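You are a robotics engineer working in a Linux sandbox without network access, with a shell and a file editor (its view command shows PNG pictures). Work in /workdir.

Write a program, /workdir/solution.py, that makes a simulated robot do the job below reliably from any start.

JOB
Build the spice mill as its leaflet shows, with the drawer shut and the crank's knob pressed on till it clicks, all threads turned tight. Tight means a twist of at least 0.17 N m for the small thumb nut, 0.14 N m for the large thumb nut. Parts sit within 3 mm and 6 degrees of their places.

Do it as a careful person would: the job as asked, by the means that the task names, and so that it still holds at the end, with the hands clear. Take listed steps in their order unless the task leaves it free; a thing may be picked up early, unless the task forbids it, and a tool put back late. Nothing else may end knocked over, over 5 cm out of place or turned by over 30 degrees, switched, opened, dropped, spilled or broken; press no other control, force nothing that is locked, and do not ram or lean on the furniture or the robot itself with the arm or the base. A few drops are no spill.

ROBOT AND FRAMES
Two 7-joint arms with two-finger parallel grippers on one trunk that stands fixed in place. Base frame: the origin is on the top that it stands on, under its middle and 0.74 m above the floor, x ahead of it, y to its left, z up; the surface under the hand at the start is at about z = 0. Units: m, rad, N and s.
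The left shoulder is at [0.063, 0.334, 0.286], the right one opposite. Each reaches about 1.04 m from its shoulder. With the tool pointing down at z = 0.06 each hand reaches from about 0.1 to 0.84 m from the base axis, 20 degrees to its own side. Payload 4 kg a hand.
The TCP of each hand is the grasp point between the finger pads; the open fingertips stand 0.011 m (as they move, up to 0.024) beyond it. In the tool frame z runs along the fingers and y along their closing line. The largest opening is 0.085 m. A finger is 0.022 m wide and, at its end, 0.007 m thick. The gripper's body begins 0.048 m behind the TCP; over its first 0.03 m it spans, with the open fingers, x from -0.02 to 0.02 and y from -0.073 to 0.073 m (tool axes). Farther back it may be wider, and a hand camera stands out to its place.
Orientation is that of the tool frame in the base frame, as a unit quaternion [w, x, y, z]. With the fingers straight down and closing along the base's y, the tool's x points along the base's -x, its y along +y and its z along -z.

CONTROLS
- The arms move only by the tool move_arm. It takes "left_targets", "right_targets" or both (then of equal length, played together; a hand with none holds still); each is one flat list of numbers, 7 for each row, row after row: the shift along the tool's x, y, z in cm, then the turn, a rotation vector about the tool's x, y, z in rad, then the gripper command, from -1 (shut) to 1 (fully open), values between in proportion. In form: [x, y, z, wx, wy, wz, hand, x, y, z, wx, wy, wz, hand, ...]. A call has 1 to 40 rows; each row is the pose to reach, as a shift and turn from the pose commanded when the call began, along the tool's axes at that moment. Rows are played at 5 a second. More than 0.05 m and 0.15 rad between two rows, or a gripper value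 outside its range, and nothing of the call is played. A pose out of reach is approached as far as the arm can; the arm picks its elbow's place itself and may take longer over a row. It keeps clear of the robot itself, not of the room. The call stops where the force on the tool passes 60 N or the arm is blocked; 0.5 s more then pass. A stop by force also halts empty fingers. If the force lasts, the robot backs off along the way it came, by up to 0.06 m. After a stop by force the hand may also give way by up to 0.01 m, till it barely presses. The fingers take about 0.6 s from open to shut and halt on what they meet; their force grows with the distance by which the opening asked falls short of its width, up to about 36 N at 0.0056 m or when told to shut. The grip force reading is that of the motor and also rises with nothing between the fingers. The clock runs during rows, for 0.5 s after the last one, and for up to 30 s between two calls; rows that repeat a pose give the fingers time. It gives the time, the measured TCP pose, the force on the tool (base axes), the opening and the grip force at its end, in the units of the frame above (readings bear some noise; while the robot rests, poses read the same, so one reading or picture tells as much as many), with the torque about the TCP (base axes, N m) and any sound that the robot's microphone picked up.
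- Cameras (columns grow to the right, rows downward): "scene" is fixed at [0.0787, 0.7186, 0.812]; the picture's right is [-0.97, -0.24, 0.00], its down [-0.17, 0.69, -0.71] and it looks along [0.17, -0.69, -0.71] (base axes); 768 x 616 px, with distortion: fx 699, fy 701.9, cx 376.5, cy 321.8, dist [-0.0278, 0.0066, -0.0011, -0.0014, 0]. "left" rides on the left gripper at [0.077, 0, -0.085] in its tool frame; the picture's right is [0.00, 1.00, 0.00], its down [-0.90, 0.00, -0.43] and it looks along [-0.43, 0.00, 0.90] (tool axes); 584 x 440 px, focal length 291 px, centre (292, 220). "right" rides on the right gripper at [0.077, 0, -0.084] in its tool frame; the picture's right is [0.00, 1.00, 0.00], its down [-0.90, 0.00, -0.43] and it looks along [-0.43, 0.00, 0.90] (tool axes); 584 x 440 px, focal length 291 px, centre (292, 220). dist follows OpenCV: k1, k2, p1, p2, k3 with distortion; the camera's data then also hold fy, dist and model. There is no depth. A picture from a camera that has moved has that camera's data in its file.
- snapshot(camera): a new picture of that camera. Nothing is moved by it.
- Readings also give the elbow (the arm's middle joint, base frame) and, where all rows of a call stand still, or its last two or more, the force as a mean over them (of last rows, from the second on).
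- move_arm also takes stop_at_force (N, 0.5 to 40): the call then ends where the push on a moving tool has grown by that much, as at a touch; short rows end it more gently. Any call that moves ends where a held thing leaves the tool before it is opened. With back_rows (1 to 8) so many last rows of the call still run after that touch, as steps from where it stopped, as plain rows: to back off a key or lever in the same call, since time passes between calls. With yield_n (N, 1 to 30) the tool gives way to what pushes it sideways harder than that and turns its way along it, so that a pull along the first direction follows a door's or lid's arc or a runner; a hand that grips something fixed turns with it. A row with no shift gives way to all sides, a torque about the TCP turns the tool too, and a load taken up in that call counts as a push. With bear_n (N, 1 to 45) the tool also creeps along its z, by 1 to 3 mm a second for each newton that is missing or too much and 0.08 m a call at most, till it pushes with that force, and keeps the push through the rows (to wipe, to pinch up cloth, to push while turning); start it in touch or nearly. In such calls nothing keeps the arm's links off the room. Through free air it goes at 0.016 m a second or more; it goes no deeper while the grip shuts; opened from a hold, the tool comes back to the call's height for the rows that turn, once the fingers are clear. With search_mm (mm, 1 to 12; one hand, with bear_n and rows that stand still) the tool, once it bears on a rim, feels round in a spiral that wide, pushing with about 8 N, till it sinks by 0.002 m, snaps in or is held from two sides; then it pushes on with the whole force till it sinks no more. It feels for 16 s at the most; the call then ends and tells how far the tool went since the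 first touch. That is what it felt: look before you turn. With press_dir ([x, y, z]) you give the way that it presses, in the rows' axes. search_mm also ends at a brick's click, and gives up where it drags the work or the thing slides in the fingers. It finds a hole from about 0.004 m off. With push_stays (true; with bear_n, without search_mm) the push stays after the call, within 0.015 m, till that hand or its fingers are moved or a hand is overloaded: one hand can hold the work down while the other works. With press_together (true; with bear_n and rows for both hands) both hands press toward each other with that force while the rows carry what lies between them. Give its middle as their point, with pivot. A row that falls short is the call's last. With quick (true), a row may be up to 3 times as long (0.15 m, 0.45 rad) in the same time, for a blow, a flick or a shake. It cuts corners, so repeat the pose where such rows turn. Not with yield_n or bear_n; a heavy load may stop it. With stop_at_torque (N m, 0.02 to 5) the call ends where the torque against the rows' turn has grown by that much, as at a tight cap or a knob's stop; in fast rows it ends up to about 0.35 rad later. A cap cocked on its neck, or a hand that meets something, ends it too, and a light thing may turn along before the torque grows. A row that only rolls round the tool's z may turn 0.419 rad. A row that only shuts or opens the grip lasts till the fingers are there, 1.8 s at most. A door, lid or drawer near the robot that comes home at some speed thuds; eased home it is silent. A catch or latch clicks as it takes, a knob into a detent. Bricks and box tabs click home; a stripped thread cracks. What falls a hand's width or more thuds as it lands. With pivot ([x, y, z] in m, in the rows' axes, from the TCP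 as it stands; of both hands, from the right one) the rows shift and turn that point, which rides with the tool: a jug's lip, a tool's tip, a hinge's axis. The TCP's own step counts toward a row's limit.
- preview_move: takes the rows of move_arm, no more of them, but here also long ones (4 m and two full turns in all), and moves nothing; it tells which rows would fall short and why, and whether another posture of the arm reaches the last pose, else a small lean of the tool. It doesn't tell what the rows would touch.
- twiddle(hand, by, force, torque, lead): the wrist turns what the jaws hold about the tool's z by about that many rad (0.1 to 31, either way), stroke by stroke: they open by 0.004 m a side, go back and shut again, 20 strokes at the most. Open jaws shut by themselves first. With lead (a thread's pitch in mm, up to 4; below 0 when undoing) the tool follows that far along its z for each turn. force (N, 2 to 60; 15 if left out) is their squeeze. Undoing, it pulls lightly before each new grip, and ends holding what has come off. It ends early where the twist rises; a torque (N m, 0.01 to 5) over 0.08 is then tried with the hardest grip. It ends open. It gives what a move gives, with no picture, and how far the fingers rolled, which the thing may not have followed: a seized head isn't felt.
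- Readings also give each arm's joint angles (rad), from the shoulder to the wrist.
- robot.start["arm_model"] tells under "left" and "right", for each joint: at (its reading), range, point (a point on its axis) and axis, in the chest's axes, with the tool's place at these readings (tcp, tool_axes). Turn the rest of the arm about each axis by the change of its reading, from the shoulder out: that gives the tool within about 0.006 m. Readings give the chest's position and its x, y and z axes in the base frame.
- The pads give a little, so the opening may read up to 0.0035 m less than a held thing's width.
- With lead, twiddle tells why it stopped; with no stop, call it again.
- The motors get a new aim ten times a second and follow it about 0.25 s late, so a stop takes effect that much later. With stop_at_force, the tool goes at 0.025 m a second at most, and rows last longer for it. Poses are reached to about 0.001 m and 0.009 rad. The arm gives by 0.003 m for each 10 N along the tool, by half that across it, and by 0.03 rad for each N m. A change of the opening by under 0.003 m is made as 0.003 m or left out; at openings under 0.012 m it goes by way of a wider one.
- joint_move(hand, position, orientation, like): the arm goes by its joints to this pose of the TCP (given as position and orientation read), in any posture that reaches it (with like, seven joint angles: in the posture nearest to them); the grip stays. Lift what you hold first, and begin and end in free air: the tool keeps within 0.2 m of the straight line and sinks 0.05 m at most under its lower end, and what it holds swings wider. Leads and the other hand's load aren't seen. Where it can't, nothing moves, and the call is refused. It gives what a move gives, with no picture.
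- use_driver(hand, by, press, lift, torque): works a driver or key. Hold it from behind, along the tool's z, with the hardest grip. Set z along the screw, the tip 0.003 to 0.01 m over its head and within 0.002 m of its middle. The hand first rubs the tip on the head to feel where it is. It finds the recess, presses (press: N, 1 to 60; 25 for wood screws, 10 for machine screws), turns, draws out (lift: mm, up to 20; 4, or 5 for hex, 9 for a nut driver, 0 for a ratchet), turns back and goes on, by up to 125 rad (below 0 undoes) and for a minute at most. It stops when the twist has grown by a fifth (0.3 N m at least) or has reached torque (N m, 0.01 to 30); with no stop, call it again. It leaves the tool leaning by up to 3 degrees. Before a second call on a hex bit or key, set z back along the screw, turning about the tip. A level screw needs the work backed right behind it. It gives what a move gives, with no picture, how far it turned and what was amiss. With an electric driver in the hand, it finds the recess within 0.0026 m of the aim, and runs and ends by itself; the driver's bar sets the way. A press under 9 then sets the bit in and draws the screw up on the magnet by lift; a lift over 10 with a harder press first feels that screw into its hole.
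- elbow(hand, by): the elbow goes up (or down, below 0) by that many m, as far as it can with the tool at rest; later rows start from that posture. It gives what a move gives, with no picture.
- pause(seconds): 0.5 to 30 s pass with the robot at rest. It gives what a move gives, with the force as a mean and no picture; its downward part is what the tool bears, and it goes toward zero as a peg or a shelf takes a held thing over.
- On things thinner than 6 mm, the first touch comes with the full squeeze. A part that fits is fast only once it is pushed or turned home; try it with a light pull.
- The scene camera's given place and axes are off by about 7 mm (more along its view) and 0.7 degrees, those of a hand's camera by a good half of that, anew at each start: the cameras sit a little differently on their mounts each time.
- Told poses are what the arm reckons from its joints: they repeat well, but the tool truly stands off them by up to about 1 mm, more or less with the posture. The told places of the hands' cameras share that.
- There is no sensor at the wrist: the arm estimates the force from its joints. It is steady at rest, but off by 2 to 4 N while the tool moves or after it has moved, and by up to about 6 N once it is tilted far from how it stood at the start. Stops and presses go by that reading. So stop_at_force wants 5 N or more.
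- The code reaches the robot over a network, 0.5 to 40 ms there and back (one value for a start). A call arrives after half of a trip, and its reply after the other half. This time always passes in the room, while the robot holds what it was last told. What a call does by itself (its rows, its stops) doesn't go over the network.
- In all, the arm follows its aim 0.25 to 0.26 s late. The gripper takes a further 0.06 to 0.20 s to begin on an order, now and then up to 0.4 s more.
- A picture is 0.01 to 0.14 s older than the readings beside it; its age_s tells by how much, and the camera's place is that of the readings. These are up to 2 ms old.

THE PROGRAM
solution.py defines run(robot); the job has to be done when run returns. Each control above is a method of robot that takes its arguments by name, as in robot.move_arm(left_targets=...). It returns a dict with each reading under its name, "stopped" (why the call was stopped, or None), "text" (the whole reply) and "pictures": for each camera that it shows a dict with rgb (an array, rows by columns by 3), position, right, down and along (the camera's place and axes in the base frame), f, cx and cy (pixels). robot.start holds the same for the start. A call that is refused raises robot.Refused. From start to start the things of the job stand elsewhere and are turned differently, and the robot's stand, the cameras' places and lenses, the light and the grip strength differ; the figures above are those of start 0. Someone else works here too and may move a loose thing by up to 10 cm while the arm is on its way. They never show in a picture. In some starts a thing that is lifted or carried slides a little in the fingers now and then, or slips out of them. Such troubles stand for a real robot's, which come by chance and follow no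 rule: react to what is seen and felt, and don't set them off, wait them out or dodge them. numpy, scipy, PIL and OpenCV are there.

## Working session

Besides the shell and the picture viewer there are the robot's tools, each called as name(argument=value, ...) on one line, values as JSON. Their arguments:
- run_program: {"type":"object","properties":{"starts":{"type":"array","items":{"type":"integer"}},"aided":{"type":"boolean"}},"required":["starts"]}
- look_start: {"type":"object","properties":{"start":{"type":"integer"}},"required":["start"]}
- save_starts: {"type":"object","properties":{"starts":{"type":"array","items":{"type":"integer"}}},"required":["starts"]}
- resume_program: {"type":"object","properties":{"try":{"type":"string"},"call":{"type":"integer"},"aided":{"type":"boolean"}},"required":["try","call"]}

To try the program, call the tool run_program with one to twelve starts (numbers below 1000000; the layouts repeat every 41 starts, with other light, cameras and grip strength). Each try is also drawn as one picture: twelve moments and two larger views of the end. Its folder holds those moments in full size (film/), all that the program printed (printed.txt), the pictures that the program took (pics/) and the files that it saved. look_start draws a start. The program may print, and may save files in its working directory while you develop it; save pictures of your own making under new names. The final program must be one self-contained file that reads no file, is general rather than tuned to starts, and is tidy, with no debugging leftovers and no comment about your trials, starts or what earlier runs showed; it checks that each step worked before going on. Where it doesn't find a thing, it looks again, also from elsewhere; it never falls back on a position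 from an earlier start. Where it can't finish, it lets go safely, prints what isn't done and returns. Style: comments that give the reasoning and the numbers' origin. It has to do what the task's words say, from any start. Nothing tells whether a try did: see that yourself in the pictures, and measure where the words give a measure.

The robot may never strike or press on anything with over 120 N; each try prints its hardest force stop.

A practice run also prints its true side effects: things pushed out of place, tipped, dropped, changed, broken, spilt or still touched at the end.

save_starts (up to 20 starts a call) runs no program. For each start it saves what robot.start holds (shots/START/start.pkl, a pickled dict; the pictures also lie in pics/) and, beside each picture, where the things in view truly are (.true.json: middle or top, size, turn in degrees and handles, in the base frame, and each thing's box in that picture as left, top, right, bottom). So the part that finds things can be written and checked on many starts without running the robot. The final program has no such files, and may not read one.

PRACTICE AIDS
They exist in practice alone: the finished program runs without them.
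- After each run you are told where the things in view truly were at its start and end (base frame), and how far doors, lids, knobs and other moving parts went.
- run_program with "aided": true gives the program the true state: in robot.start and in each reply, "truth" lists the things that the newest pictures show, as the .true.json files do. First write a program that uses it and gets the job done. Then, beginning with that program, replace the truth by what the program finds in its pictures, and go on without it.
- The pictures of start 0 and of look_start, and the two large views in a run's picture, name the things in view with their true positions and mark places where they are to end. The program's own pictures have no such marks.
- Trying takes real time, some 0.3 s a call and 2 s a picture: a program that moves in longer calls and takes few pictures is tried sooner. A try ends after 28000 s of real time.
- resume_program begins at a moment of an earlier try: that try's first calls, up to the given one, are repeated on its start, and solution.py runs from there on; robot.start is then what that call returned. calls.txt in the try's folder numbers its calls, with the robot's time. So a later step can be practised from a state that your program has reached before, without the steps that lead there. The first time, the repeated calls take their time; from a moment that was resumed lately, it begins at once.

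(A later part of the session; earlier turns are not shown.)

```bash
cd /workdir && cat src/45_seats.py src/50_plan.py
```

```text
# ---------------------------------------------------------------- the leaflet

class Seat:
    """A part's place, in the mill's frame and in millimetres.

    catches: the heights at which the part, on its way down, can land on a tip or a shoulder.
    """

    short = 0.0         # how far short of the seat the part is let go or comes to rest
    slack = 2.5 * MM    # how far short of it a picture may then show it
    snug = 10 * MM      # a part that stops this near to it is a tight fit, and gets a firm push

    retries = [Pose()]  # the offsets with which a part that stays caught is offered again

    def __init__(self, kind, y, z, catches, x=0, yaw=0.0):
        self.kind, self.local = kind, Pose(vec(x, y, z) * MM, rot_z(yaw))
        self.catches = (vec(*catches) - z) * MM     # as distances from the seat

    def pose(self, scene):
        return scene.mill.pose * self.local

    def way(self, scene):
        """The direction in which the part goes on."""
        return -UP

    def offsets(self, scene, pose):
        """How far a part at `pose` is short of the seat, and how far off the line that leads to it."""
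        left = self.pose(scene).p - pose.p
        short = left @ self.way(scene)
        return short, norm(left - short * self.way(scene))

    def goals(self, scene):
        """The poses to which the hand may bring the part down."""
        return [self.pose(scene).turned(yaw * UP) for yaw in headings(self.kind.turns or 24)]

    def stages(self, goal):
        """The poses of the part at which the hand needs room."""
        return [goal]

    def allows(self, grasp, tool):
        return not grasp.hold.rough

    def hover(self):
        """How far over its goal the part waits, clear of the rod or stud."""
        tip = ROD_TOP - self.local.p[2] if abs(self.local.p[1]) < MM else self.catches.max()
        return tip + 0.012

    def spiral(self, distance):
        """How widely (mm) the hand may feel round with a part that is caught this far off."""
        return 4 if distance > self.catches.max() - 3 * MM else 2


class HopperSeat(Seat):
    """The bridge has to take both studs at once; its holes find them from 1 mm off."""

    retries = [Pose(radius * MM * heading(angle), rot_z(yaw)) for radius, angle, yaw in (
        (0, 0, 0), (1.2, 0, 0), (1.2, 2.1, 0), (1.2, 4.2, 0), (0, 0, 0.014), (0, 0, -0.014),
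        *((2, angle, 0) for angle in headings(6) + 0.5), (0, 0, 0.028), (0, 0, -0.028),
        *((3.2, angle, 0) for angle in headings(8)))]

    def spiral(self, distance):
        """Not near the tips: with one stud in and the other not, a push would wedge the bridge."""
        return 2 * (distance < self.catches.max() - 9 * MM)


class CrankSeat(Seat):
    """The crank's square hole has 0.5 mm and 0.07 rad of play, and no chamfer.

    The burr's square was set straight, but may have been turned since.
    """

    retries = [Pose(MM * heading(2.4 * i), rot_z(yaw)) for i, yaw in enumerate(
        sorted([0, *spread(0.04, 0.04), *spread(PI / 4, 0.07)], key=abs))]

    def spiral(self, distance):
        return 2


class DrawerSeat(Seat):
    """The drawer comes down in front of the mill, is fed in, let go and pushed shut."""

    AHEAD, LIFT = 94 * MM, 3 * MM       # the opening is 6 mm higher than the drawer
    short, slack, snug = 38 * MM, 50 * MM, 0
    retries = [Pose(vec(0, y, z) * MM) for y, z in (    # it has 0.5 mm of play to each side
        (-0.7, 0), (0.7, 0), (0, 3), (-1.5, -1), (1.5, -1), (0, 6))]

    def __init__(self):
        super().__init__(DRAWER, 0, 12.5, (), x=-10)
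        self.catches = vec(86, 76) * MM                 # the edge of the mill's foot, and its front

    def way(self, scene):
        return scene.mill.pose.R[:, 0]

    def goals(self, scene):
        return [self.pose(scene) * Pose((-self.AHEAD, 0, self.LIFT))]

    def stages(self, goal):
        return [goal, goal * Pose((self.AHEAD - self.short, 0, 0))]

    def spiral(self, distance):
        return 3


class NutSeat(Seat):
    """A thumb nut comes to rest on the thread's start and is screwed down from there."""

    FIRST_TURN = 4.8    # rad, made in one grip: enough for the thread to take
    slack, snug = 10 * MM, 0

    def __init__(self, kind, y, z, tip, rests_at, pitch, torque):
        super().__init__(kind, y, z, [tip])
        self.short, self.pitch, self.torque = (rests_at - z) * MM, pitch, torque

    def allows(self, grasp, tool):
        """The wrist turns the nut, so it must stand upright and have that turn in hand."""
        joints = posture(tool)
        return not grasp.hold.rough and abs(lean_of(tool)) < 0.03 and joints is not None and joints[6] > self.FIRST_TURN - 2.9


class KnobSeat(Seat):
    """The knob goes on the crank's pin, wherever the play of its square has left the crank."""

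    short, slack, snug = 4 * MM, 8 * MM, 0      # it slides on freely up to its catch

    def __init__(self):
        super().__init__(KNOB, 0, 7.7, [27.5], x=85)

    def pose(self, scene):
        return scene.crank.pose * self.local

    def hover(self):
        return self.catches.max() + 0.012


# The leaflet's steps in their order. Each thread ends in a small ledge, 12.7 mm under its tip.
SEATS = [
    DrawerSeat(),
    Seat(LOWER_BURR, 0, 66.3, [202.7, 190]),
    Seat(BUSH, 0, 80.3, [202.7, 190]),
    Seat(UPPER_BURR, 0, 81, [202.7, 190, 104.7]),
    Seat(PILLAR, -78, 66.3, [129.6, 116.9]),
    Seat(PILLAR, 78, 66.3, [129.6, 116.9]),
    Seat(RING, 0, 66.3, [97, 80.3]),
    HopperSeat(HOPPER, 0, 102.5, [129.6, 116.9], yaw=PI / 2),
    Seat(WASHER, -78, 110.6, [129.6, 116.9]),
    Seat(WASHER, 78, 110.6, [129.6, 116.9]),
    NutSeat(SMALL_NUT, -78, 118.5, tip=129.6, rests_at=124.5, pitch=1.0, torque=0.17),
    NutSeat(SMALL_NUT, 78, 118.5, tip=129.6, rests_at=124.5, pitch=1.0, torque=0.17),
    Seat(LID, 0, 142, [183, 166, 147.5]),
    CrankSeat(CRANK, 0, 166, [183], yaw=-PI / 2),
    Seat(COLLAR, 0, 183, [202.7, 190]),
    NutSeat(LARGE_NUT, 0, 191.5, tip=202.7, rests_at=199.6, pitch=1.25, torque=0.14),
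    KnobSeat()]


# ---------------------------------------------------------------- reach
# The right arm does all the work. Its link lengths are those of robot.start['arm_model'].

SHOULDER = vec(0.06, -0.33, 0.286)
UPPER_ARM, FOREARM, HAND = 0.421, 0.314, 0.31


def posture(tool, shoulder=SHOULDER):
    """The joint angles that reach a pose with the elbow up; None if one is near its end.

    The wrist also has to stay off the shoulder's axis, and may be nearly straight only while it
    isn't twisted: else joints would whirl. Swung past 1.47 rad, the arm would near the mast.
    """
    reach = tool.p - HAND * tool.R[:, 2] - shoulder
    out, span = np.hypot(*reach[:2]), norm(reach)
    swing = np.arctan2(reach[1], reach[0])
    if not (0.252 < span < 0.72 and out > 0.14 and (swing < 1.47 or out < 0.24)):
        return None
    bend = np.arccos((span ** 2 - UPPER_ARM ** 2 - FOREARM ** 2) / (2 * UPPER_ARM * FOREARM))
    lift = np.arctan2(out, reach[2]) - np.arctan2(FOREARM * np.sin(bend),
                                                  UPPER_ARM + FOREARM * np.cos(bend))
    wrist = (rot_z(swing) @ rot_y(lift + bend)).T @ tool.R
    twist, tip = -np.arctan2(wrist[1, 2], wrist[0, 2]), np.arccos(np.clip(wrist[2, 2], -1, 1))
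    roll = np.arctan2(wrist[2, 1], wrist[2, 0])
    if abs(twist) < np.clip(6 * tip, 0.3, 2.2) and 0.03 < tip < 1.95 and abs(roll) < 2.92:
        return vec(swing, lift, 0, bend, twist, tip, roll)
    return None


def reachable(poses):
    """Whether the arm can go through these poses, without a joint leaping from one to the next."""
    joints = [posture(tool) for tool in poses]
    return all(q is not None for q in joints) and np.abs(np.diff(joints, axis=0)).max(initial=0) < 0.6


def glide(a, b, step=0.04, long_way=False):
    """Poses from a to b, a row apart; a level closing line stays level."""
    angles = angles_of(a)
    turn = wrap(angles_of(b) - angles)
    turn[0] -= long_way * np.copysign(2 * PI, turn[0])
    n = int(max(norm(b.p - a.p) / step, norm(turn) / 0.13) - 0.01) + 1
    return [tool_pose(a.p + s * (b.p - a.p), *(angles + s * turn)) for s in np.arange(1, n + 1) / n]


def upright(tool):
    return tool_pose(tool.p, tool.yaw)


def hub(scene, tool, hang=0.0):
    """The nearest pose over the table's open middle, where the hand may turn and cross.

    It is clear of the arms' columns, the leaflet and the counter, and so high that a load which
    hangs `hang` under the TCP passes 4 cm over the finished mill.
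    """
    x = np.clip(tool.p[0], 0.28, 0.45)
    side = np.sqrt(0.56 ** 2 - (x - SHOULDER[0]) ** 2)
    y = np.clip(tool.p[1], max(scene.counter + 0.12, SHOULDER[1] - side), SHOULDER[1] + side)
    # A leaning hand has its wrist farther out, and may have to come nearer to the shoulder.
    hubs = [Pose((x, SHOULDER[1] + share * (y - SHOULDER[1]), max(0.29, 0.25 + hang)), tool.R)
            for share in (1, 0.85, 0.7, 0.5)]
    return next((pose for pose in hubs if reachable([pose])), hubs[0])


def ways_up(scene, tool, hang=0.0):
    """Ways to the hub, best first: straight up as far as the arm's reach allows, then over.

    Each begins at the top of its rise. A step aside there leads round a column.
    """
    top = hub(scene, tool, hang)
    for aside, height in itertools.product((0, -0.05, 0.05), (0.2, 0.14, 0.09, 0.05, 0.02)):
        risen = tool.at_height(min(tool.p[2] + height, top.p[2]))
        via = risen.shifted((0, aside, 0))
        path = [risen] + bool(aside) * glide(risen, via) + glide(via, top)
        if reachable(glide(tool, risen) + path):
            yield path


# ---------------------------------------------------------------- room to move

NEAR = 12 * MM      # what is farther off than this doesn't count


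class Obstacle:
    """A convex body with all that lies under it: a hand clear of that can also come from above."""

    def __init__(self, points, owner=None):
        shadow = np.vstack([points, points * (1, 1, 0) - UP])
        self.planes, self.owner = Solid(shadow).planes, owner
        self.low, self.high = shadow.min(0) - NEAR, shadow.max(0) + NEAR

    def clearance(self, points):
        points = points[points[:, 2] < self.high[2]]
        points = points[((points > self.low) & (points < self.high)).all(1)]
        return (points @ self.planes[:, :3].T + self.planes[:, 3]).max(1).min(initial=NEAR)


def furniture(scene):
    """The robot's own columns and camera mast, the wall, the counter and what stands on it."""
    wall, counter = scene.wall / MM, scene.counter / MM
    return [circle(50, 700, 60, -330), circle(60, 900, 60, 330), circle(55, 110), circle(30, 900),
            box((wall, 2000), (-2000, 2000), [900]), box((-500, 2000), (-2000, counter), [172]),
            box((-500, 2000), (-2000, counter - 60), [420])]


class Grasp:
    """A pose at which the jaws close on a part, and how the part then sits in the hand."""

    def __init__(self, hold, at, floor, yaw, lean, aside, part_pose):
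        # A leaning pad dips one corner. That corner goes to `floor`, and the point `aside` from
        # the tip's middle toward it goes over `at`, so that a low part is still well covered.
        tool = tool_pose((0, 0, 0), yaw, lean)
        anchor = tool(vec(-np.sign(lean) * aside, 0, fingertip(hold.width)))
        height = floor + (PAD_HALF - aside) * abs(np.sin(lean))
        self.hold, self.tool = hold, tool.shifted(vec(at[0], at[1], height) - anchor)
        self.held = self.tool.inverse() * part_pose


LEANS = (0, 0.25, -0.25, 0.45, -0.45, 0.65, -0.65, 0.8, -0.8)


def grasps(kind, pose):
    """All ways to take a part that rests at `pose`."""
    bottom, axis = pose(kind.points)[:, 2].min(), pose.R[:, 2]
    if axis[2] > 0.9:
        return [Grasp(hold, pose(hold.at), bottom + hold.floor, yaw, lean,
                      min(6, 14 * abs(lean)) * MM, pose)
                for hold in kind.holds for lean in LEANS
                for yaw in (headings(24) if hold.sides is None else pose.yaw + hold.sides)]
    lying, found = axis[2] > -0.9, []
    yaws = np.arctan2(axis[1], axis[0]) + headings(2) if lying else headings(24)
    for reading in [pose] + kind.reversible * [pose * Pose(kind.height * UP, rot_y(PI))]:
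        at = reading(kind.waist.at)
        floor = max(bottom + kind.waist.floor, at[2] - PAD_HALF)
        found += [Grasp(kind.waist, at, floor, yaw, lean, min(11 if lying else 6, 14 * abs(lean)) * MM,
                        reading) for yaw in yaws for lean in LEANS + (0.92, -0.92)]
    return found


def tight_grasps(kind, pose, square_to):
    """Rough ways to take a part that is hemmed in, with little play and up to 8 mm off the pads' middle.

    A lying part is taken at any angle: the jaws turn it straight as they close.
    """
    points, axis, found = pose(kind.points), pose.R[:, 2], []
    bottom, at = points[:, 2].min(), pose(kind.middle)
    for yaw, offset in itertools.product(square_to + headings(36), spread(8 * MM, 4 * MM)):
        if abs(axis[2]) > 0.9:
            holds = [(hold.width, pose(hold.at), hold.floor) for hold in kind.holds if hold.sides is None]
        else:
            width = np.ptp(points @ heading(yaw + PI / 2))
            holds = [(width, at, max(1.5 * MM, at[2] - bottom - under))
                     for under in (PAD_HALF, 4 * MM) if width < 0.07]
        askew = abs(axis @ heading(yaw) * axis @ heading(yaw + PI / 2))
        for width, middle, floor in holds:
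            hold = Hold(width / MM, 0, spare=3, cost=2 * askew + 0.5 * bool(offset), rough=True)
            found += [Grasp(hold, middle + offset * heading(yaw), bottom + floor, yaw, lean, 0, pose)
                      for lean in LEANS]
    return found


class Move:
    """A plan to take a part by `grasp` to the pose `goal`, on a seat or on the table."""

    def __init__(self, part, grasp, goal, seat, cost, blockers):
        self.part, self.grasp, self.goal, self.seat = part, grasp, goal, seat
        self.cost, self.blockers = cost, blockers
        self.way_in = self.way_over = None

    @property
    def tool(self):
        return self.goal * self.grasp.held.inverse()


class Planner:
    """Weighs the ways to move one part among all the other things."""

    BLOCKED = 10    # the cost of a loose part that would have to be put aside first

    def __init__(self, scene, part=None):
        self.scene, self.part, self.known, self.ways = scene, part, {}, {}
        self.obstacles = [Obstacle(body, thing) for thing in scene.things(part) for body in thing.bodies]
        self.obstacles += [Obstacle(body) for body in furniture(scene)]
        self.obstacles += [Obstacle(stray, 'stray') for stray in scene.strays]
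        self.lows, self.highs = np.array([(o.low, o.high) for o in self.obstacles]).transpose(1, 0, 2)
        self.mill = [scene.mill] + [p for p in scene.parts if p.state == Part.MOUNTED]
        self.loose = scene.loose(part)

    def near(self, points):
        """(owner, clearance) of each obstacle near these points."""
        close = ((self.lows < points.max(0)) & (self.highs > points.min(0))).all(1)
        return [(o.owner, o.clearance(points)) for o in itertools.compress(self.obstacles, close)]

    def judge(self, spares):
        """(cost, loose parts in the way) from (owner, room to spare) pairs."""
        blockers = {owner for owner, spare in spares if spare < 0 and owner in self.loose}
        if any(spare < 0 and owner not in blockers and owner != 'stray' for owner, spare in spares):
            return np.inf, set()
        tightness = max((np.clip(1 - spare / (8 * MM), 0, 2) for _, spare in spares), default=0)
        return tightness + self.BLOCKED * len(blockers), blockers

    def hand_cost(self, tool, gap):
        """What it costs to have the hand here: (cost, loose parts in the way)."""
        key = (gap, *(tool.p / MM).round(), *tool.R.round(2).flat)
            self.known[key] = np.inf, set()
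            joints, hand = posture(tool), gripper(gap)
            body = tool(hand.body)
            if joints is not None and body[:, 2].min() > 8 * MM:
                # The fingers have to work close to the mill, whose place is known best.
                spares = [(owner, room - 2 * MM * (owner not in self.mill))
                          for owner, room in self.near(tool(hand.fingers))]
                spares += [(owner, room - 3 * MM) for owner, room in self.near(body)]
                cost, blockers = self.judge(spares)
                strain = 2 * max(abs(joints[6]) - 2.6, 0) + 2 * max(0.5 - joints[5], 0)
                # With the camera on the low side, it sees things at a grazing angle.
                lean = 0.5 * tilt_of(tool) + 0.3 * max(-lean_of(tool), 0)
                self.known[key] = cost + strain + lean, blockers

    def load_cost(self, pose):
        """What it costs to have the part here, leaving out the mill on which it is to go."""
        return self.judge([(owner, room - 2 * MM) for owner, room in self.near(pose(self.part.kind.filling))
                           if owner not in self.mill])

    def clear(self, tools, points):
        """Whether points that ride with the tool pass everything by 6 mm along a path."""
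        return all(room > 6 * MM or owner == 'stray'
                   for tool in tools for owner, room in self.near(tool(points)))

    def way_up(self, tool, points, hang=0.0):
        """The best of the `ways_up` on which these points are clear, or None."""
        return next((path for path in ways_up(self.scene, tool, hang) if self.clear(path[1:], points)), None)

    def way_in(self, tool, gap):
        """The poses from an upright hand at the hub down to over `tool`, or None."""
        path = self.way_up(tool, gripper(gap).points)
        turn = path and glide(path[-1], upright(path[-1]))
        return (path + turn)[::-1] if path and reachable(turn) else None

    def route(self, move):
        """Fill in the move's paths; says whether there are any."""
        grasp, load = move.grasp, move.grasp.held(self.part.kind.filling)
        points = np.vstack([gripper(grasp.hold.width).points, load])
        hang = max(-(load @ tool.R[2]).min() for tool in (grasp.tool, move.tool))
        if grasp not in self.ways:
            self.ways[grasp] = self.way_in(grasp.tool, grasp.hold.opening)
        move.way_in = self.ways[grasp]
        out = move.way_in and self.way_up(grasp.tool, points, hang)
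        back = out and self.way_up(move.tool, points, hang)
        for long_way in (False, True) if back else ():
            across = glide(out[-1], back[-1], long_way=long_way)
            if reachable(across) and self.clear(across, points):
                move.way_over = out + across + back[-2::-1]
                return True
        return False

    def moves(self, choice, goals, seat=None):
        """The moves by a grasp in `choice` to one of the (pose, cost) pairs in `goals`, best first."""
        part, found = self.part, []
        stages = seat.stages if seat else lambda goal: [goal]
        loads = [self.load_cost(stages(goal)[0]) for goal, _ in goals]
        for grasp in choice:
            hold, tool_at = grasp.hold, grasp.held.inverse()
            first = self.hand_cost(grasp.tool, hold.opening)
            if first[0] == np.inf:
                continue
            # A grasp that went wrong is the last to be tried again.
            shunned = 3 * sum(grasp.tool.angle_to(tool) < 0.5 for tool in part.failed)
            for (goal, extra), load in zip(goals, loads):
                tool = goal * tool_at
                if abs(tool.R[2, 1]) > 0.02 or abs(lean_of(tool)) > 1:
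                    continue
                if not seat:        # a part that was stood up may have to drop the last bit
                    drop = max(0.0, 1.4 * MM - tool(gripper(hold.width).fingers)[:, 2].min())
                    goal, extra = goal.raised(drop), extra + (drop / (8 * MM) if drop < 15 * MM else np.inf)
                elif not seat.allows(grasp, tool):
                    continue
                costs = [first, load] + [self.hand_cost(at * tool_at, hold.opening) for at in stages(goal)]
                cost = sum(c for c, _ in costs) + extra + hold.cost + shunned + 0.1 * abs(wrap(tool.yaw - grasp.tool.yaw))
                if cost < np.inf:
                    found.append(Move(part, grasp, goal, seat, cost, set().union(*(b for _, b in costs))))
        return filter(self.route, sorted(found, key=lambda move: move.cost)[:300])

    def to_seat(self, seat, pose=None):
        choice = grasps(self.part.kind, pose or self.part.pose)
        return next(self.moves(choice, [(goal, 0) for goal in seat.goals(self.scene)], seat), None)

    def free_places(self, shun):
        """The roomiest places on the table within easy reach, away from the points `shun`."""
        scene = self.scene
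        places = level_shifts(0.36, 0.02) + scene.mill.pose.p
        out = norm((places - SHOULDER)[:, :2])
        places = places[(np.abs(places[:, 0] - 0.36) < 0.16) & (out > 0.3) & (out < 0.6)
                        & (places[:, 1] > scene.counter + 0.1)]
        room = np.min([(places @ o.planes[:, :3].T + o.planes[:, 3]).max(1) for o in self.obstacles], axis=0)
        room = np.minimum(room, norm((places[:, None] - np.array(shun))[..., :2]).min(1) - 0.06)
        found = []
        while len(found) < 3:
            found.append(places[room.argmax()])
            room[norm(places - found[-1]) < 0.08] = -1
        return found

    def to_table(self, seat, shun):
        """The best move to a free place; best of all one from where the part can go on its seat."""
        kind, pose = self.part.kind, self.part.pose
        goals = [(Pose(place, rot_z(yaw)) * kind.resting(tilt), 0.2 * rank + abs(tilt - kind.tilts[0]))
                 for rank, place in enumerate(self.free_places(shun))
                 for tilt in kind.tilts for yaw in headings(12) + pose.yaw]
        best = self.best_to_go_on(self.moves(grasps(kind, pose), goals), seat)
        if best and not best.blockers:
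            return best
        choice = sorted(tight_grasps(kind, pose, self.scene.mill.pose.yaw),
                        key=lambda grasp: self.hand_cost(grasp.tool, grasp.hold.opening)[0] + grasp.hold.cost)
        return min(filter(None, [best, next(self.moves(choice[:60], goals), None)]),
                   key=lambda move: len(move.blockers), default=None)

    def best_to_go_on(self, moves, seat):
        """The first of these moves after which the part can go on its seat; failing that, the first."""
        kind, tried = self.part.kind, []
        for move in moves:
            goal = move.goal
            axis = 0 if kind.turns else 2       # only this axis tells two poses apart
            if not any(norm(goal.p - m.goal.p) < 0.02 and goal.R[:, axis] @ m.goal.R[:, axis] > 0.8 for m in tried):
                tried.append(move)
                onward = self.to_seat(seat, goal) if seat else move
                if onward and onward.blockers <= move.blockers:
                    return move
                if len(tried) == 12:
                    break
        return tried[0] if tried else None
```

```bash
cd /workdir && cat src/10_geometry.py src/60_arm.py; cat dev/hooks.py; cat L LL
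```

```text
import contextlib
import itertools
from functools import cached_property, lru_cache

import cv2
import numpy as np
from scipy.spatial import ConvexHull
from scipy.spatial.transform import Rotation

PI = np.pi
MM = 0.001
UP = np.array([0.0, 0.0, 1.0])


# ---------------------------------------------------------------- geometry

def vec(*values):
    return np.array(values, float)


def norm(v):
    return np.linalg.norm(v, axis=-1)


def wrap(angle, period=2 * PI):
    """The angle, brought into half a period either side of zero."""
    return (angle + period / 2) % period - period / 2


def spread(reach, step):
    """Evenly spaced values from -reach to reach, zero among them."""
    n = int(round(reach / step))
    return np.arange(-n, n + 1) * step


def headings(n):
    return np.arange(n) * 2 * PI / n


def heading(angle):
    return vec(np.cos(angle), np.sin(angle), 0)


def rot(rotation_vector):
    return cv2.Rodrigues(np.array(rotation_vector, float))[0]


def rot_vector(matrix):
    return Rotation.from_matrix(matrix).as_rotvec()


def rot_y(angle):
    return rot([0, angle, 0])


def rot_z(angle):
    return rot([0, 0, angle])


class Pose:
    """A rigid placement. `a * b` chains two, `a(points)` maps points into the outer frame."""

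    def __init__(self, p=(0, 0, 0), R=None):
        self.p = np.array(p, float)
        self.R = np.eye(3) if R is None else R

    def __mul__(self, other):
        return Pose(self(other.p), self.R @ other.R)

    def __call__(self, points):
        return np.asarray(points, float) @ self.R.T + self.p

    def inverse(self):
        return Pose(-self.R.T @ self.p, self.R.T)

    def shifted(self, by):
        return Pose(self.p + by, self.R)

    def raised(self, by):
        return self.shifted(by * UP)

    def at_height(self, z):
        return self.raised(z - self.p[2])

    def turned(self, rotation_vector, about=None):
        """Turned about an axis of the outer frame through `about` (default: its own origin)."""
        about = self.p if about is None else about
        turn = rot(rotation_vector)
        return Pose(about + turn @ (self.p - about), turn @ self.R)

    def nudged(self, six, about=None):
        """Shifted by the first three numbers and turned by the last three, in outer axes."""
        return self.turned(six[3:6], about).shifted(six[:3])

    def toward(self, other, share):
        turn = rot(share * rot_vector(self.R.T @ other.R))
        return Pose(self.p + share * (other.p - self.p), self.R @ turn)

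    def angle_to(self, other):
        return norm(rot_vector(self.R.T @ other.R))

    @property
    def yaw(self):
        """Heading of the frame, read from its y axis: that stays level under a lean."""
        return np.arctan2(-self.R[0, 1], self.R[1, 1])


def tool_pose(p, yaw, lean=0.0, cant=0.0):
    """Fingers down, the camera looking toward `yaw`.

    `lean` tips the tool about its closing line; above zero the camera goes to the upper side.
    `cant` tips the closing line itself, which only an empty hand can afford.
    """
    return Pose(p, rot_z(yaw) @ rot([cant, 0, 0]) @ rot_y(lean) @ np.diag([-1.0, 1.0, -1.0]))


def lean_of(tool):
    return np.arctan2(tool.R[2, 0], -tool.R[2, 2])


def angles_of(tool):
    return vec(tool.yaw, lean_of(tool), np.arcsin(tool.R[2, 1]))


def tilt_of(tool):
    return np.arccos(min(1, -tool.R[2, 2]))



# ---------------------------------------------------------------- the arm

class Mishap(Exception):
    """Something went wrong that another try may put right."""


class Slip(Mishap):
    """The part has left the fingers."""


def hand_pose(reply, hand):
    w, x, y, z = reply[hand + '_orientation']
    return Pose(reply[hand + '_position'], Rotation.from_quat([x, y, z, w]).as_matrix())


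def joint_target(tool, joints):
    """The arguments of joint_move for a pose and a posture."""
    x, y, z, w = Rotation.from_matrix(tool.R).as_quat().tolist()
    return {'position': tool.p.tolist(), 'orientation': [w, x, y, z], 'like': joints.tolist()}


class Arm:
    """The right arm. Rows count from the commanded pose, which `aim` keeps track of."""

    def __init__(self, robot):
        self.robot, self.reply = robot, robot.start
        self.aim, self.opening, self.heard = self.pose, 0.085, ''

    @property
    def pose(self):
        return hand_pose(self.reply, 'right')

    @property
    def gap(self):
        return self.reply['right_finger_gap']

    @property
    def joints(self):
        return self.reply['right_joint angles']

    @property
    def wound_up(self):
        """Whether rows have left the arm in a posture far from the one that plans count on."""
        planned = posture(self.pose)
        return planned is None or np.abs(planned - self.joints).max() > 1.5

    def call(self, control, **arguments):
        """Use one of the robot's controls; gives why it stopped, or an empty string."""
        try:
            self.reply = getattr(self.robot, control)(**arguments)
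        except self.robot.Refused as refusal:
            raise Mishap(f'{control} was refused: {refusal}') from refusal
        self.aim = self.pose
        self.heard += str(self.reply.get('heard') or '')
        stopped = self.reply['stopped'] or ''
        if 'left the tool' in stopped or 'shut on nothing' in stopped:
            raise Slip(stopped)
        return stopped

    def picture(self):
        return self.robot.snapshot(camera='right')['pictures']['right']

    def follow(self, poses, **options):
        """Play poses as rows, in as few calls as will do; says whether a touch ended them."""
        while poses:
            start, back = self.aim, self.aim.inverse()
            # A rotation vector is ambiguous near half a turn, so a call stays under that.
            n = next((i for i, pose in enumerate(poses[:40]) if start.angle_to(pose) > 2.5), 40)
            part, poses = poses[:max(n, 1)], poses[max(n, 1):]
            rows = [np.r_[100 * step.p, rot_vector(step.R), self.opening / 0.0425 - 1]
                    for step in (back * pose for pose in part)]
            stopped = self.call('move_arm', right_targets=np.ravel(rows).tolist(), **options)
            if 'as much as was asked' in stopped:
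                # The aim now lies on the rows' line, as far along as the tool got.
                nearest = min(part, key=lambda pose: norm(pose.p - self.pose.p))
                along = part[-1].p - ([start] + part)[-2].p
                along /= norm(along) + 1e-9
                self.aim = nearest.shifted(along * (along @ (self.pose.p - nearest.p)))
                return True
            if 'bear_n' not in options:
                if stopped:
                    raise Mishap(stopped)
                self.aim = part[-1]
        return False

    def move(self, poses):
        """Go through free air. Counting from the measured pose takes out what error there is."""
        for way in (poses, poses[-1:]):
            self.aim = self.pose
            rows = [row for a, b in zip([self.aim] + way, way) for row in glide(a, b)]
            self.follow(rows + rows[-1:])
            if self.is_at(poses[-1]):
                return
            if norm(self.pose.p - poses[-1].p) > 0.02 or self.pose.angle_to(poses[-1]) > 0.2:
                break
        raise Mishap('the hand fell short')

    def is_at(self, tool):
        return norm(self.pose.p - tool.p) < 3.5 * MM and self.pose.angle_to(tool) < 0.03

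    def feel(self, goal, force):
        """Go straight to `goal`, the last 6 mm slowly; says whether something stopped the hand."""
        along = goal.p - self.aim.p
        near = goal.shifted(-along * min(1, 6 * MM / (norm(along) + 1e-9)))
        return self.follow(glide(self.aim, near, 5 * MM) + glide(near, goal, 1.5 * MM), stop_at_force=force)

    def bear(self, force, poses=None, way=-UP, **options):
        """Creep on until the hand pushes with this force, while it stands or goes through poses."""
        self.aim = self.pose
        self.follow(poses or [self.aim] * 8, bear_n=force, press_dir=(way @ self.aim.R).tolist(), **options)

    def stir(self):
        """Bear down lightly and wobble twice round, to slide a part off a ledge on its rod."""
        here = self.pose
        rounds = [here.turned(0.012 * np.cross(heading(a), UP)).shifted(MM * heading(a))
                  for a in np.arange(1, 17) * PI / 4]
        self.bear(7, rounds + [here])

    def push_to(self, goal):
        """Push toward `goal` with up to 45 N, for which the aim has to lead the hand by 15 mm."""
        if not self.follow(glide(self.aim, goal.raised(-15 * MM), 1.5 * MM), stop_at_force=40):
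            self.follow([self.pose])    # ease off, or the hand would lunge when it lets go

    def screw(self, by, torque, pitch):
        """Turn on what is between the jaws; says whether the twist rose to `torque`."""
        stopped = self.call('twiddle', hand='right', by=by, force=15, torque=torque, lead=pitch)
        return 'torque asked for' in stopped

    def jaws(self, opening):
        self.opening = opening
        self.follow([self.aim])

    def jump(self, tool):
        """Take the hand from one hub to another by its joints.

        Rows let the elbow wander off over time; this brings it back up.
        """
        try:
            self.call('joint_move', hand='right', **joint_target(tool, posture(tool)))
        except Mishap:
            pass        # then rows have to do
        if not self.is_at(tool):
            ways = [glide(self.pose, tool, long_way=long_way) for long_way in (False, True)]
            self.move(min(ways, key=lambda way: sum(posture(pose) is None for pose in way)))

    def park_the_other(self):
        """Swing the left arm out to the left, clear of the work and of the right arm."""
        for place, yaw in (((0.25, 0.6, 0.45), 0), ((0.12, 0.66, 0.45), 2.14), ((0.3, 0.6, 0.42), PI)):
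            tool = tool_pose(place, yaw)
            try:
                self.call('joint_move', hand='left', **joint_target(tool, posture(tool, SHOULDER * (1, -1, 1))))
            except Mishap:
                continue
            if norm(hand_pose(self.reply, 'left').p - tool.p) < 0.05:
                return
        raise Trouble('the left arm can not be moved out of the way')


# ================================================================ DEV HOOKS (not part of the final program)
import pickle as _pk, time as _tm, traceback as _tb, base64 as _b64, zlib as _zl
np.set_printoptions(suppress=True, linewidth=250, precision=3)
_LOG = open('log.txt', 'w')
_N = {'call': 0, 'pic': 0, 'job': None}
def _log(*a):
    print(*a, file=_LOG, flush=True)
def _mm(v): return np.round(np.asarray(v) * 1e3, 1).tolist()
def _ps(P): return 'None' if P is None else f'{_mm(P.p)} yaw {P.yaw:.3f} up {np.round(P.R[:, 2], 3).tolist()}'
def _tool(P): return f'{_mm(P.p)} yaw {P.yaw:.3f} lean {lean_of(P):.3f}'
def _plain(P): return None if P is None else (P.p.tolist(), P.R.tolist())
def _unplain(d): return None if d is None else Pose(d[0], np.array(d[1]))
def _state(J):
    S = J.scene
    return dict(camera={k: (v.tolist() if hasattr(v, 'tolist') else v) for k, v in S.camera.__dict__.items()},
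                mill=S.mill and _plain(S.mill.pose), leaflet=S.leaflet and _plain(S.leaflet.pose), counter=S.counter and float(S.counter),
                parts=[dict(pose=_plain(p.pose), state=p.state, fell=p.fell) for p in S.parts],
                strays=[s.tolist() for s in S.strays], seated={SEATS.index(s): S.parts.index(p) for s, p in J.seated.items()},
                finished=[SEATS.index(s) for s in J.finished], held=_plain(J.held), call=_N['call'], opening=J.arm.opening,
                part=J.move and S.parts.index(J.move.part))
def _restore(J, d):
    S = J.scene
    S.camera.__dict__.update({k: np.array(v) if isinstance(v, list) else v for k, v in d['camera'].items()})
    S.mill = d['mill'] and Thing(MILL, _unplain(d['mill'])); S.leaflet = d['leaflet'] and Thing(LEAFLET, _unplain(d['leaflet'])); S.counter = d['counter']
    for p, e in zip(S.parts, d['parts']): p.pose, p.state, p.fell = _unplain(e['pose']), e['state'], e['fell']
    S.strays = [np.array(s) for s in d['strays']]
    J.seated = {SEATS[i]: S.parts[j] for i, j in d['seated'].items()}; J.finished = [SEATS[i] for i in d['finished']]
    if hasattr(J, 'arm'): J.arm.opening = d['opening']
    _N['call'] = d['call']

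_call = Arm.call
def _logged_call(self, control, **a):
    if control == 'twiddle' and DEV.get('no_twiddle'):
        _log('   (twiddle skipped)'); return 'torque asked for'
    want = None
    if control == 'move_arm':
        r = np.reshape(a['right_targets'], (-1, 7)); want = self.aim * Pose(r[-1, :3] / 100, rot(r[-1, 3:6]))
    before = self.reply
    try:
        return _call(self, control, **a)
    finally:
        R = self.reply
        if R is before:
            _log('   REFUSED', control, {k: v for k, v in a.items() if k != 'right_targets'})
        else:
            _N['call'] += 1
            opts = {k: (np.round(v, 2).tolist() if k != 'hand' else v) for k, v in a.items() if k not in ('right_targets', 'position', 'orientation', 'camera')}
            err = f' n{len(r)} err {_mm(self.pose.p - want.p)} {self.pose.angle_to(want):.3f}' if want else ''
            txt = (R['stopped'] or '')[:150] if R['stopped'] else ''
            txt = 'TOUCH ' + txt[:18] if 'as much as was asked' in txt else txt
            if 'search_mm' in a or control == 'twiddle' or 'bear_n' in a: txt += ' || ' + ' '.join(l for l in R['text'].split('\n') if not l.startswith(('left_', 'right_', 'chest', 'clock')))[:400]
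            _log(f"  {_N['call']} t{R['clock']:.1f} {control} {opts or ''} {_tool(self.pose)}{err} F{np.round(R['right_contact_force'], 1).tolist()} g{R['right_finger_gap'] * 1e3:.1f} q{np.round(R['right_joint angles'], 1).tolist()}", R.get('heard') or '', txt)
Arm.call = _logged_call
def _picture(self):
    R = self.robot.snapshot(camera='right'); _N['call'] += 1
    pic = dict(R['pictures']['right']); pic['rgb'] = cv2.imencode('.png', pic['rgb'])[1].tobytes()
    _pk.dump(dict(pic=pic, gap=self.gap, state=_state(_N['job']), truth=R.get('truth')), open(f"p{_N['call']:03d}.pkl", 'wb'))
    _log(f"  {_N['call']} PIC")
    return R['pictures']['right']
Arm.picture = _picture

def _wrap(cls, name, before=None, after=None):
    f = getattr(cls, name)
    def g(self, *a, **k):
        if before: _log(before(self, *a, **k))
        t = _tm.process_time(); r = f(self, *a, **k); t = _tm.process_time() - t
        if after: _log(after(self, r, *a, **k), f'({t:.1f}s)' if t > 3 else '')
        return r
    setattr(cls, name, g)
def _loc(S, P): return 'None' if P is None else _ps(S.mill.pose.inverse() * P)
_wrap(Scene, 'find_mill', after=lambda s, r, v: f'find_mill {r} {s.mill and _ps(s.mill.pose)}')
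_wrap(Scene, 'calibrate', after=lambda s, r, v: f'calibrate {r} {_ps(s.mill.pose)} fix {_mm(s.camera.fix)}')
_wrap(Scene, 'find_room', after=lambda s, r, v: f'find_room {r} {s.leaflet and _ps(s.leaflet.pose)} {s.counter}')
_wrap(Scene, 'search', after=lambda s, r, p, v, z, floor=0: f'search {p.kind.name} floor {floor:.3f} q {r[0]:.2f} {_ps(r[1])}')
_wrap(Scene, 'refit', after=lambda s, r, p, v: f'refit {p.kind.name} q {r[0]:.2f} moved {r[1] and _mm(r[1].p - p.pose.p)} {r[1] and round(r[1].angle_to(p.pose), 3)}')
_wrap(Scene, 'along_seat', after=lambda s, r, p, seat, *v: f'along_seat {p.kind.name} q {r[0]:.2f} off {_mm(r[1].p - seat.pose(s).p)} yaw {wrap(r[1].yaw - seat.pose(s).yaw, 2 * PI / (p.kind.turns or 1e9)):.3f}')
_wrap(Job, 'carry_out', before=lambda j, m: f'MOVE {m.part.kind.name} {"seat" if m.seat else "ASIDE"} cost {m.cost:.2f} hold {m.grasp.hold.width * 1e3:.1f} from {_tool(m.grasp.tool)} to {_tool(m.tool)}')
_wrap(Job, 'note', before=lambda j, m: f'MISHAP {type(m).__name__}: {str(m)[:200]}')
_wrap(Job, 'hunt', before=lambda j, p, *a: f'HUNT {p.kind.name} {_ps(p.pose)}')
_wrap(Job, 'take_aim', after=lambda j, r, *a: f'take_aim shift [0, 0, 0] slid {_mm(j.arm.pose.R @ (j.held.p - j.move.grasp.held.p))} turn {np.round(j.arm.pose.R @ rot_vector(j.held.R @ j.move.grasp.held.R.T), 3).tolist()}')
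_wrap(Job, 'let_go', before=lambda j: f'let_go {j.held and _loc(j.scene, j.arm.pose * j.held)}')

_persist = Job.persist
def _logged_persist(self, step, seat):
    if seat in self.finished or step.__name__ == 'place' and seat in self.seated: return
    if SEATS.index(seat) >= DEV.get('stop', 99): raise Trouble('dev stop')
    if step.__name__ == 'place' or isinstance(seat, (DrawerSeat, KnobSeat, NutSeat)):
        _log(f"==== {SEATS.index(seat)} {step.__name__} {seat.kind.name} call {_N['call']} t {self.arm.reply['clock']:.0f}")
        _pk.dump(_state(self), open(f"c{_N['call']:03d}.pkl", 'wb'))
    return _persist(self, step, seat)
Job.persist = _logged_persist
_init = Job.__init__
def _logged_init(self, robot):
    _init(self, robot); _N['job'] = self
    if DEV.get('resume'):
        _restore(self, _pk.loads(_zl.decompress(_b64.b64decode(DEV['resume'])))); self.look_round = lambda: None
Job.__init__ = _logged_init
_run = run
def run(robot):
    try:
        _run(robot)
    except Exception:
        _log(_tb.format_exc()); print('CRASH', _tb.format_exc()[-300:])
    J = _N['job']; text = open('log.txt').read()
    _log('END', J.arm.reply['clock']); print('t', round(J.arm.reply['clock']), 'mishaps', text.count('MISHAP'), 'hunts', text.count('HUNT'), 'aside', text.count('ASIDE'))
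_wrap(Job, 'sight_crank', after=lambda j, r, seat: f'sight_crank {_loc(j.scene, next(p for p in j.scene.parts if p.kind is CRANK).pose)}')
_wrap(Arm, 'stir', before=lambda a: 'STIR')
#!/bin/bash
# L run [from-pattern] : brief log (no calls)
grep -v '^  [0-9]* t\|PIC$' /workdir/runs/$1/log.txt | sed -n "/${2:-====}/,\$p" | cut -c1-${3:-170}
grep -h 'TOUCH\|stopped\|REFUSED' /dev/null
#!/bin/bash
# LL run from to : compact call log
sed -n "/$2/,/$3/p" /workdir/runs/$1/log.txt | sed "s/ move_arm//; s/{'stop_at_force': \([0-9]*\)}/S\1/; s/ q\[[^]]*\]//; s/{'hand': 'right', 'like'[^}]*}//; s/, /,/g; s/TOUCH stopped in row/TOUCH/" | cut -c1-${4:-170}
```

```bash
cd /workdir && cat src/40_scene.py
```

```text
# ---------------------------------------------------------------- the scene

class Trouble(Exception):
    """Something that keeps the job from going on."""


class Part(Thing):
    """A part of the mill. It is LOOSE on some top, LOST from sight, HELD or MOUNTED."""

    LOOSE, LOST, HELD, MOUNTED = range(4)

    def __init__(self, kind, pose, state=LOOSE):
        super().__init__(kind, pose)
        self.kind, self.state = kind, state
        self.fell = False       # it may then lie on its side, or on the mill
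        self.over = None        # the seat over which it last left the hand: it may be on that
        self.failed = []        # the tool's poses at grasps that went wrong
        self.refuted = []       # places where a closer look didn't bear it out
        self.missed = False     # it was looked for everywhere, in vain


SEEN = 0.4      # a `match` from here on means that the thing is there; wrong ones stay near 0.3
DOUBT = 0.15    # what a match has to be better by where there is a reason to doubt it
LAID_OUT = 0.43     # how far to the mill's left its parts lie; beyond is a kit with the same nuts


class Scene:
    """What is known about the table: the mill, the room round it and the parts."""

    def __init__(self):
        self.camera = Camera()
        self.mill = self.leaflet = self.counter = None
        self.parts = [Part(kind, None, Part.LOST) for kind in KINDS for _ in range(kind.count)]
        self.crank = next(part for part in self.parts if part.kind is CRANK)
        self.strays = []        # corners of things on the table that aren't the mill's

    def things(self, *but):
        present = [p for p in self.parts if p.state in (Part.LOOSE, Part.MOUNTED)]
        return [t for t in [self.mill, self.leaflet] + present if t and t not in but]

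    def loose(self, *but):
        return [p for p in self.parts if p.state == Part.LOOSE and p not in but]

    def masks(self, views, *but):
        """In each picture, where no known thing is."""
        bodies = [body for thing in self.things(*but) for body in thing.bodies]
        return [view.without(bodies, 1) for view in views]

    def zone(self, left):
        """The table (x range, y range), up to `left` beyond the mill on that side."""
        return (0, self.wall), (self.counter + 0.015, self.mill.pose.p[1] + left)

    @property
    def wall(self):
        """The leaflet's top nearly touches the wall."""
        return self.leaflet.bodies[0][:, 0].max()

    def find_mill(self, view):
        """Look for the mill in one picture, before the camera is calibrated."""
        ahead = view.project(level_shifts(0.2, 0.01) + (0.3, -0.15, 0))
        ahead = ahead[look_up(view.open, ahead) > 0]
        if len(ahead) < 200:
            return False
        self.camera.table = np.median(look_up(tint(view.smooth), ahead), axis=0)
        places = spots('walnut', DECK, 0.05, ((0.15, 0.6), (-0.8, 0.4)), [view], [view.open], most=3)
        starts = [[Pose(place, rot_z(yaw)) for yaw in spread(0.24, 0.04)] for place in places]
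        fits = best_fits(MILL, starts, level_shifts(0.045, 0.003), [view], [view.open], [])
        if fits and fits[0][0] > SEEN:
            self.mill = Thing(MILL, fits[0][1])
        return self.mill is not None

    def calibrate(self, views):
        """Find how the camera truly sits, and the mill's exact place, from pictures all round.

        The mount is off by some 5 mm and half a degree. The pads, being near, give away its
        shift; with that known, the mill seen from opposite sides gives its tilt.
        """
        shifts = np.array(list(itertools.product(spread(8, 1), spread(8, 1), spread(16, 1)))) * MM
        scores = sum(scan(PAD_SIDES, view.tool, shifts @ view.told.R.T, [view],
                          [np.ones_like(view.open)]) for view in views[-4:])
        self.camera.fix[:3] -= shifts[scores.argmax()]
        for view in views:
            view.refresh()
        starts = [[self.mill.pose.turned(yaw * UP) for yaw in spread(0.03, 0.01)]]
        fits = best_fits(MILL, starts, level_shifts(0.02, 0.001), views,
                         [view.open for view in views], [])
        if not fits:
            return False

        def eye(view, x):
            return view.told * Pose().nudged(self.camera.fix + x[:6])

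        def mill(x):
            return fits[0][1].nudged([x[6], x[7], 0, 0, 0, x[8]])

        def pad_sight(view):
            return view, PAD_SIDES, [], np.r_[0:6, 9:12], lambda x: (
                eye(view, x), view.tool * Pose(x[9:12]))

        def mill_sight(view, k):    # with a small shift of its own, for the arm's reckoning
            return view, MILL, [], np.r_[0:9, k:k + 3], lambda x: (
                eye(view, x).shifted(x[k:k + 3]), mill(x))

        sights = [pad_sight(view) for view in views[-4:]]
        sights += [mill_sight(view, 12 + 3 * i) for i, view in enumerate(views)]
        doubt = np.r_[[2 * MM] * 3, [0.007] * 3, 3 * MM, 3 * MM, 0.02, [0.1 * MM] * 3,
                      [0.3 * MM] * 3 * len(views)]
        x = adjust(sights, doubt, (6, 5, 4, 4, 3, 3, 2, 2, 1.5, 1.5))
        self.mill.pose, self.camera.fix, self.camera.slack = mill(x), self.camera.fix + x[:6], 2
        for view in views:
            view.refresh()
        return match(MILL, self.mill.pose, views, [])[0] > SEEN

    def find_room(self, views):
        """Find the leaflet behind the mill and the counter to its right."""
        mill, masks = self.mill.pose, self.masks(views)
        starts = [[mill * Pose((0.18, y, 0), rot_z(yaw)) for yaw in spread(0.24, 0.015)]
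                  for y in spread(0.14, 0.14)]
        leaflets = best_fits(LEAFLET, starts, level_shifts(0.072, 0.004), views, masks, [self.mill])
        starts = [[mill * Pose((0, -0.42, 0), rot_z(yaw)) for yaw in spread(0.24, 0.015)]]
        across = spread(0.2, 0.002)[:, None] * mill.R[:, 1]
        counters = best_fits(COUNTER_EDGE, starts, across, views, masks, [self.mill])
        if not (leaflets and counters and min(leaflets[0][0], counters[0][0]) > 0.25):
            return False
        self.leaflet = Thing(LEAFLET, leaflets[0][1])
        self.counter = counters[0][1](COUNTER_EDGE.points)[:, 1].max()
        return True

    def search(self, part, views, zone, floor=0.0):
        """The best place for a part in these pictures, on a top at `floor`: (quality, pose)."""
        kind, fits = part.kind, []
        others = self.things(part)
        masks = self.masks(views, part, *([self.mill] if floor else []))
        for tilt in kind.tilts if part.fell else kind.tilts[:1]:
            rest = kind.resting(tilt).raised(floor)
            main = rest(kind.solids[0].points)
            size = min(np.ptp(main[:, 0]), np.ptp(main[:, 1])) / 2
            # Yaws are tried so closely that the outline's ends move by 6 mm from one to the next.
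            turns = kind.turns if abs(np.sin(tilt)) < 0.5 else 1
            steps = int(np.ceil(2 * PI * norm(rest(kind.points)[:, :2]).max() / 0.006))
            yaws = headings(steps // turns) / turns if turns else [0]
            offset = main.mean(0) * (1, 1, 0)
            places = spots(kind.solids[0].finish, np.percentile(main[:, 2], 70), size, zone, views,
                           masks, most=50 if len(yaws) > 10 else 120)
            starts = [[Pose(place - rot_z(yaw) @ offset, rot_z(yaw)) * rest for yaw in yaws]
                      for place in places]
            fits += best_fits(kind, starts, level_shifts(SPOT, 0.0025), views, masks, others,
                              most=8, allowed=lambda pose: self.could_be(part, pose))
        fits = [(quality - DOUBT * sum(norm(pose(kind.middle) - place) < 0.02 for place in part.refuted), pose)
                for quality, pose in fits]
        return max(fits, key=lambda found: found[0], default=(0, None))

    def could_be(self, part, pose):
        """Whether this place is free of other things, those of the other kit included."""
        there = Thing(part.kind, pose)
        kit = [stray for stray in self.strays if stray[:, 1].max() > self.zone(LAID_OUT)[1][1]]
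        behind = self.leaflet.pose.inverse()(there.middle)
        return not (behind[0] > -5 * MM and abs(behind[1]) < 0.21
                    or any(overlap(there, other) for other in self.things(part, self.leaflet))
                    or any(norm((there.middle - stray)[:, :2]).min() < 5 * MM for stray in kit))

    def refit(self, part, views):
        """The part's exact pose, if it is within a few millimetres of its last: (quality, pose)."""
        fits = best_fits(part.kind, [[part.pose]], level_shifts(8 * MM, MM), views,
                         [view.open for view in views], self.things(part), reaches=(4, 3, 2, 1.5))
        return fits[0] if fits else (0, None)

    def along_seat(self, part, seat, views, shape=None):
        """The best place for a part on the way to its seat, on the rod or stud: (quality, pose)."""
        kind, way, home = shape or part.kind, seat.way(self), seat.pose(self)
        shifts = -way * np.arange(-2 * MM, seat.catches.max() + 2 * MM, MM)[:, None]
        others = self.things(part)
        masks = [view.open for view in views]
        poses = [home.turned(yaw * UP) for yaw in spread(0.1 * (kind is CRANK), 0.025)]
        scores = np.array([scan(kind, pose, shifts, views, masks) for pose in poses])
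        free = freedoms([3 * MM * way] + [0.5 * MM * axis for axis in np.eye(3)], [0.04 * UP])
        fits = []
        for j in {scores.max(0).argmax(), 2}:      # the likeliest place, and the seat itself
            pose = fit(kind, poses[scores[:, j].argmax()].shifted(shifts[j]), views, others, free, (3, 2, 1.5))
            quality, shown = match(kind, pose, views, others)
            fits.append((quality * min(1, shown / 0.3), pose))
        return max(fits, key=lambda found: found[0])

    def locate(self, part, views, zone, least=SEEN):
        """Look for a part in these pictures; says whether it was found."""
        found = [self.search(part, views, zone)]
        if part.fell:
            mounted = [p for p in self.parts if p.state == Part.MOUNTED]
            floors = [DECK] + [p.pose(p.kind.solids[i].points)[:, 2].max()
                               for p in mounted for kind, i in ((HOPPER, 1), (LID, 0)) if p.kind is kind]
            x, y, _ = self.mill.pose.p
            for floor in floors:    # the mill's many edges make for chance matches
                quality, pose = self.search(part, views, ((x - 0.045, x + 0.045), (y - 0.095, y + 0.095)), floor)
                found.append((quality - DOUBT, pose))
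        if part.over:
            quality, pose = self.along_seat(part, part.over, views)
            found.append((quality + DOUBT * (quality > SEEN), pose))
        quality, pose = max(found, key=lambda found: found[0])
        if quality > least:
            part.pose, part.state = pose, Part.LOOSE
        return quality > least

    def review(self, view, *but):
        """Strike off loose parts whose place is in plain sight and empty: they have been moved."""
        for part in self.loose(*but):
            if view.faces(part.middle, 0) and norm(part.middle - view.eye.p) < 0.5:
                outline = view.outline(part.kind, part.pose, self.things(part))
                if outline.share > 0.9 and look_up(view.colours['table'], outline.pixels).mean() > 0.8:
                    part.state = Part.LOST

    def find_strays(self, views):
        """Mark where no picture shows bare table although no known thing is there."""
        step, margin = 4 * MM, 10
        cells = np.stack(np.meshgrid(*(np.arange(*ends, step) for ends in self.zone(0.6)), [0]), -1)[:, :, 0]
        shown, bare = np.zeros((2, *cells.shape[:2]), bool)
        for view, mask in zip(views, self.masks(views)):
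            pixels = view.project(cells)
            here = look_up(cv2.erode(mask, disc(margin)), pixels) > 0
            shown, bare = shown | here, bare | (look_up(view.colours['table'], pixels) > 0.5)
        covered = cv2.morphologyEx((shown & ~bare).astype('u1'), cv2.MORPH_OPEN, disc(2))
        count, labels = cv2.connectedComponents(covered)
        self.strays = [cells[labels == i] + 35 * MM * UP for i in range(1, count)]


def overlap(a, b):
    """Whether two things would take up the same room, by more than 1.5 mm."""
    for one, other in ((a, b), (b, a)):
        probes = np.vstack([body.mean(0) + share * (body - body.mean(0))
                            for body in one.bodies for share in (0, 0.5, 0.9)])
        probes = other.pose.inverse()(probes)
        for solid in other.shape.solids:
            if (probes @ solid.planes[:, :3].T + solid.planes[:, 3]).max(1).min() < -1.5 * MM:
                return True
    return False
```

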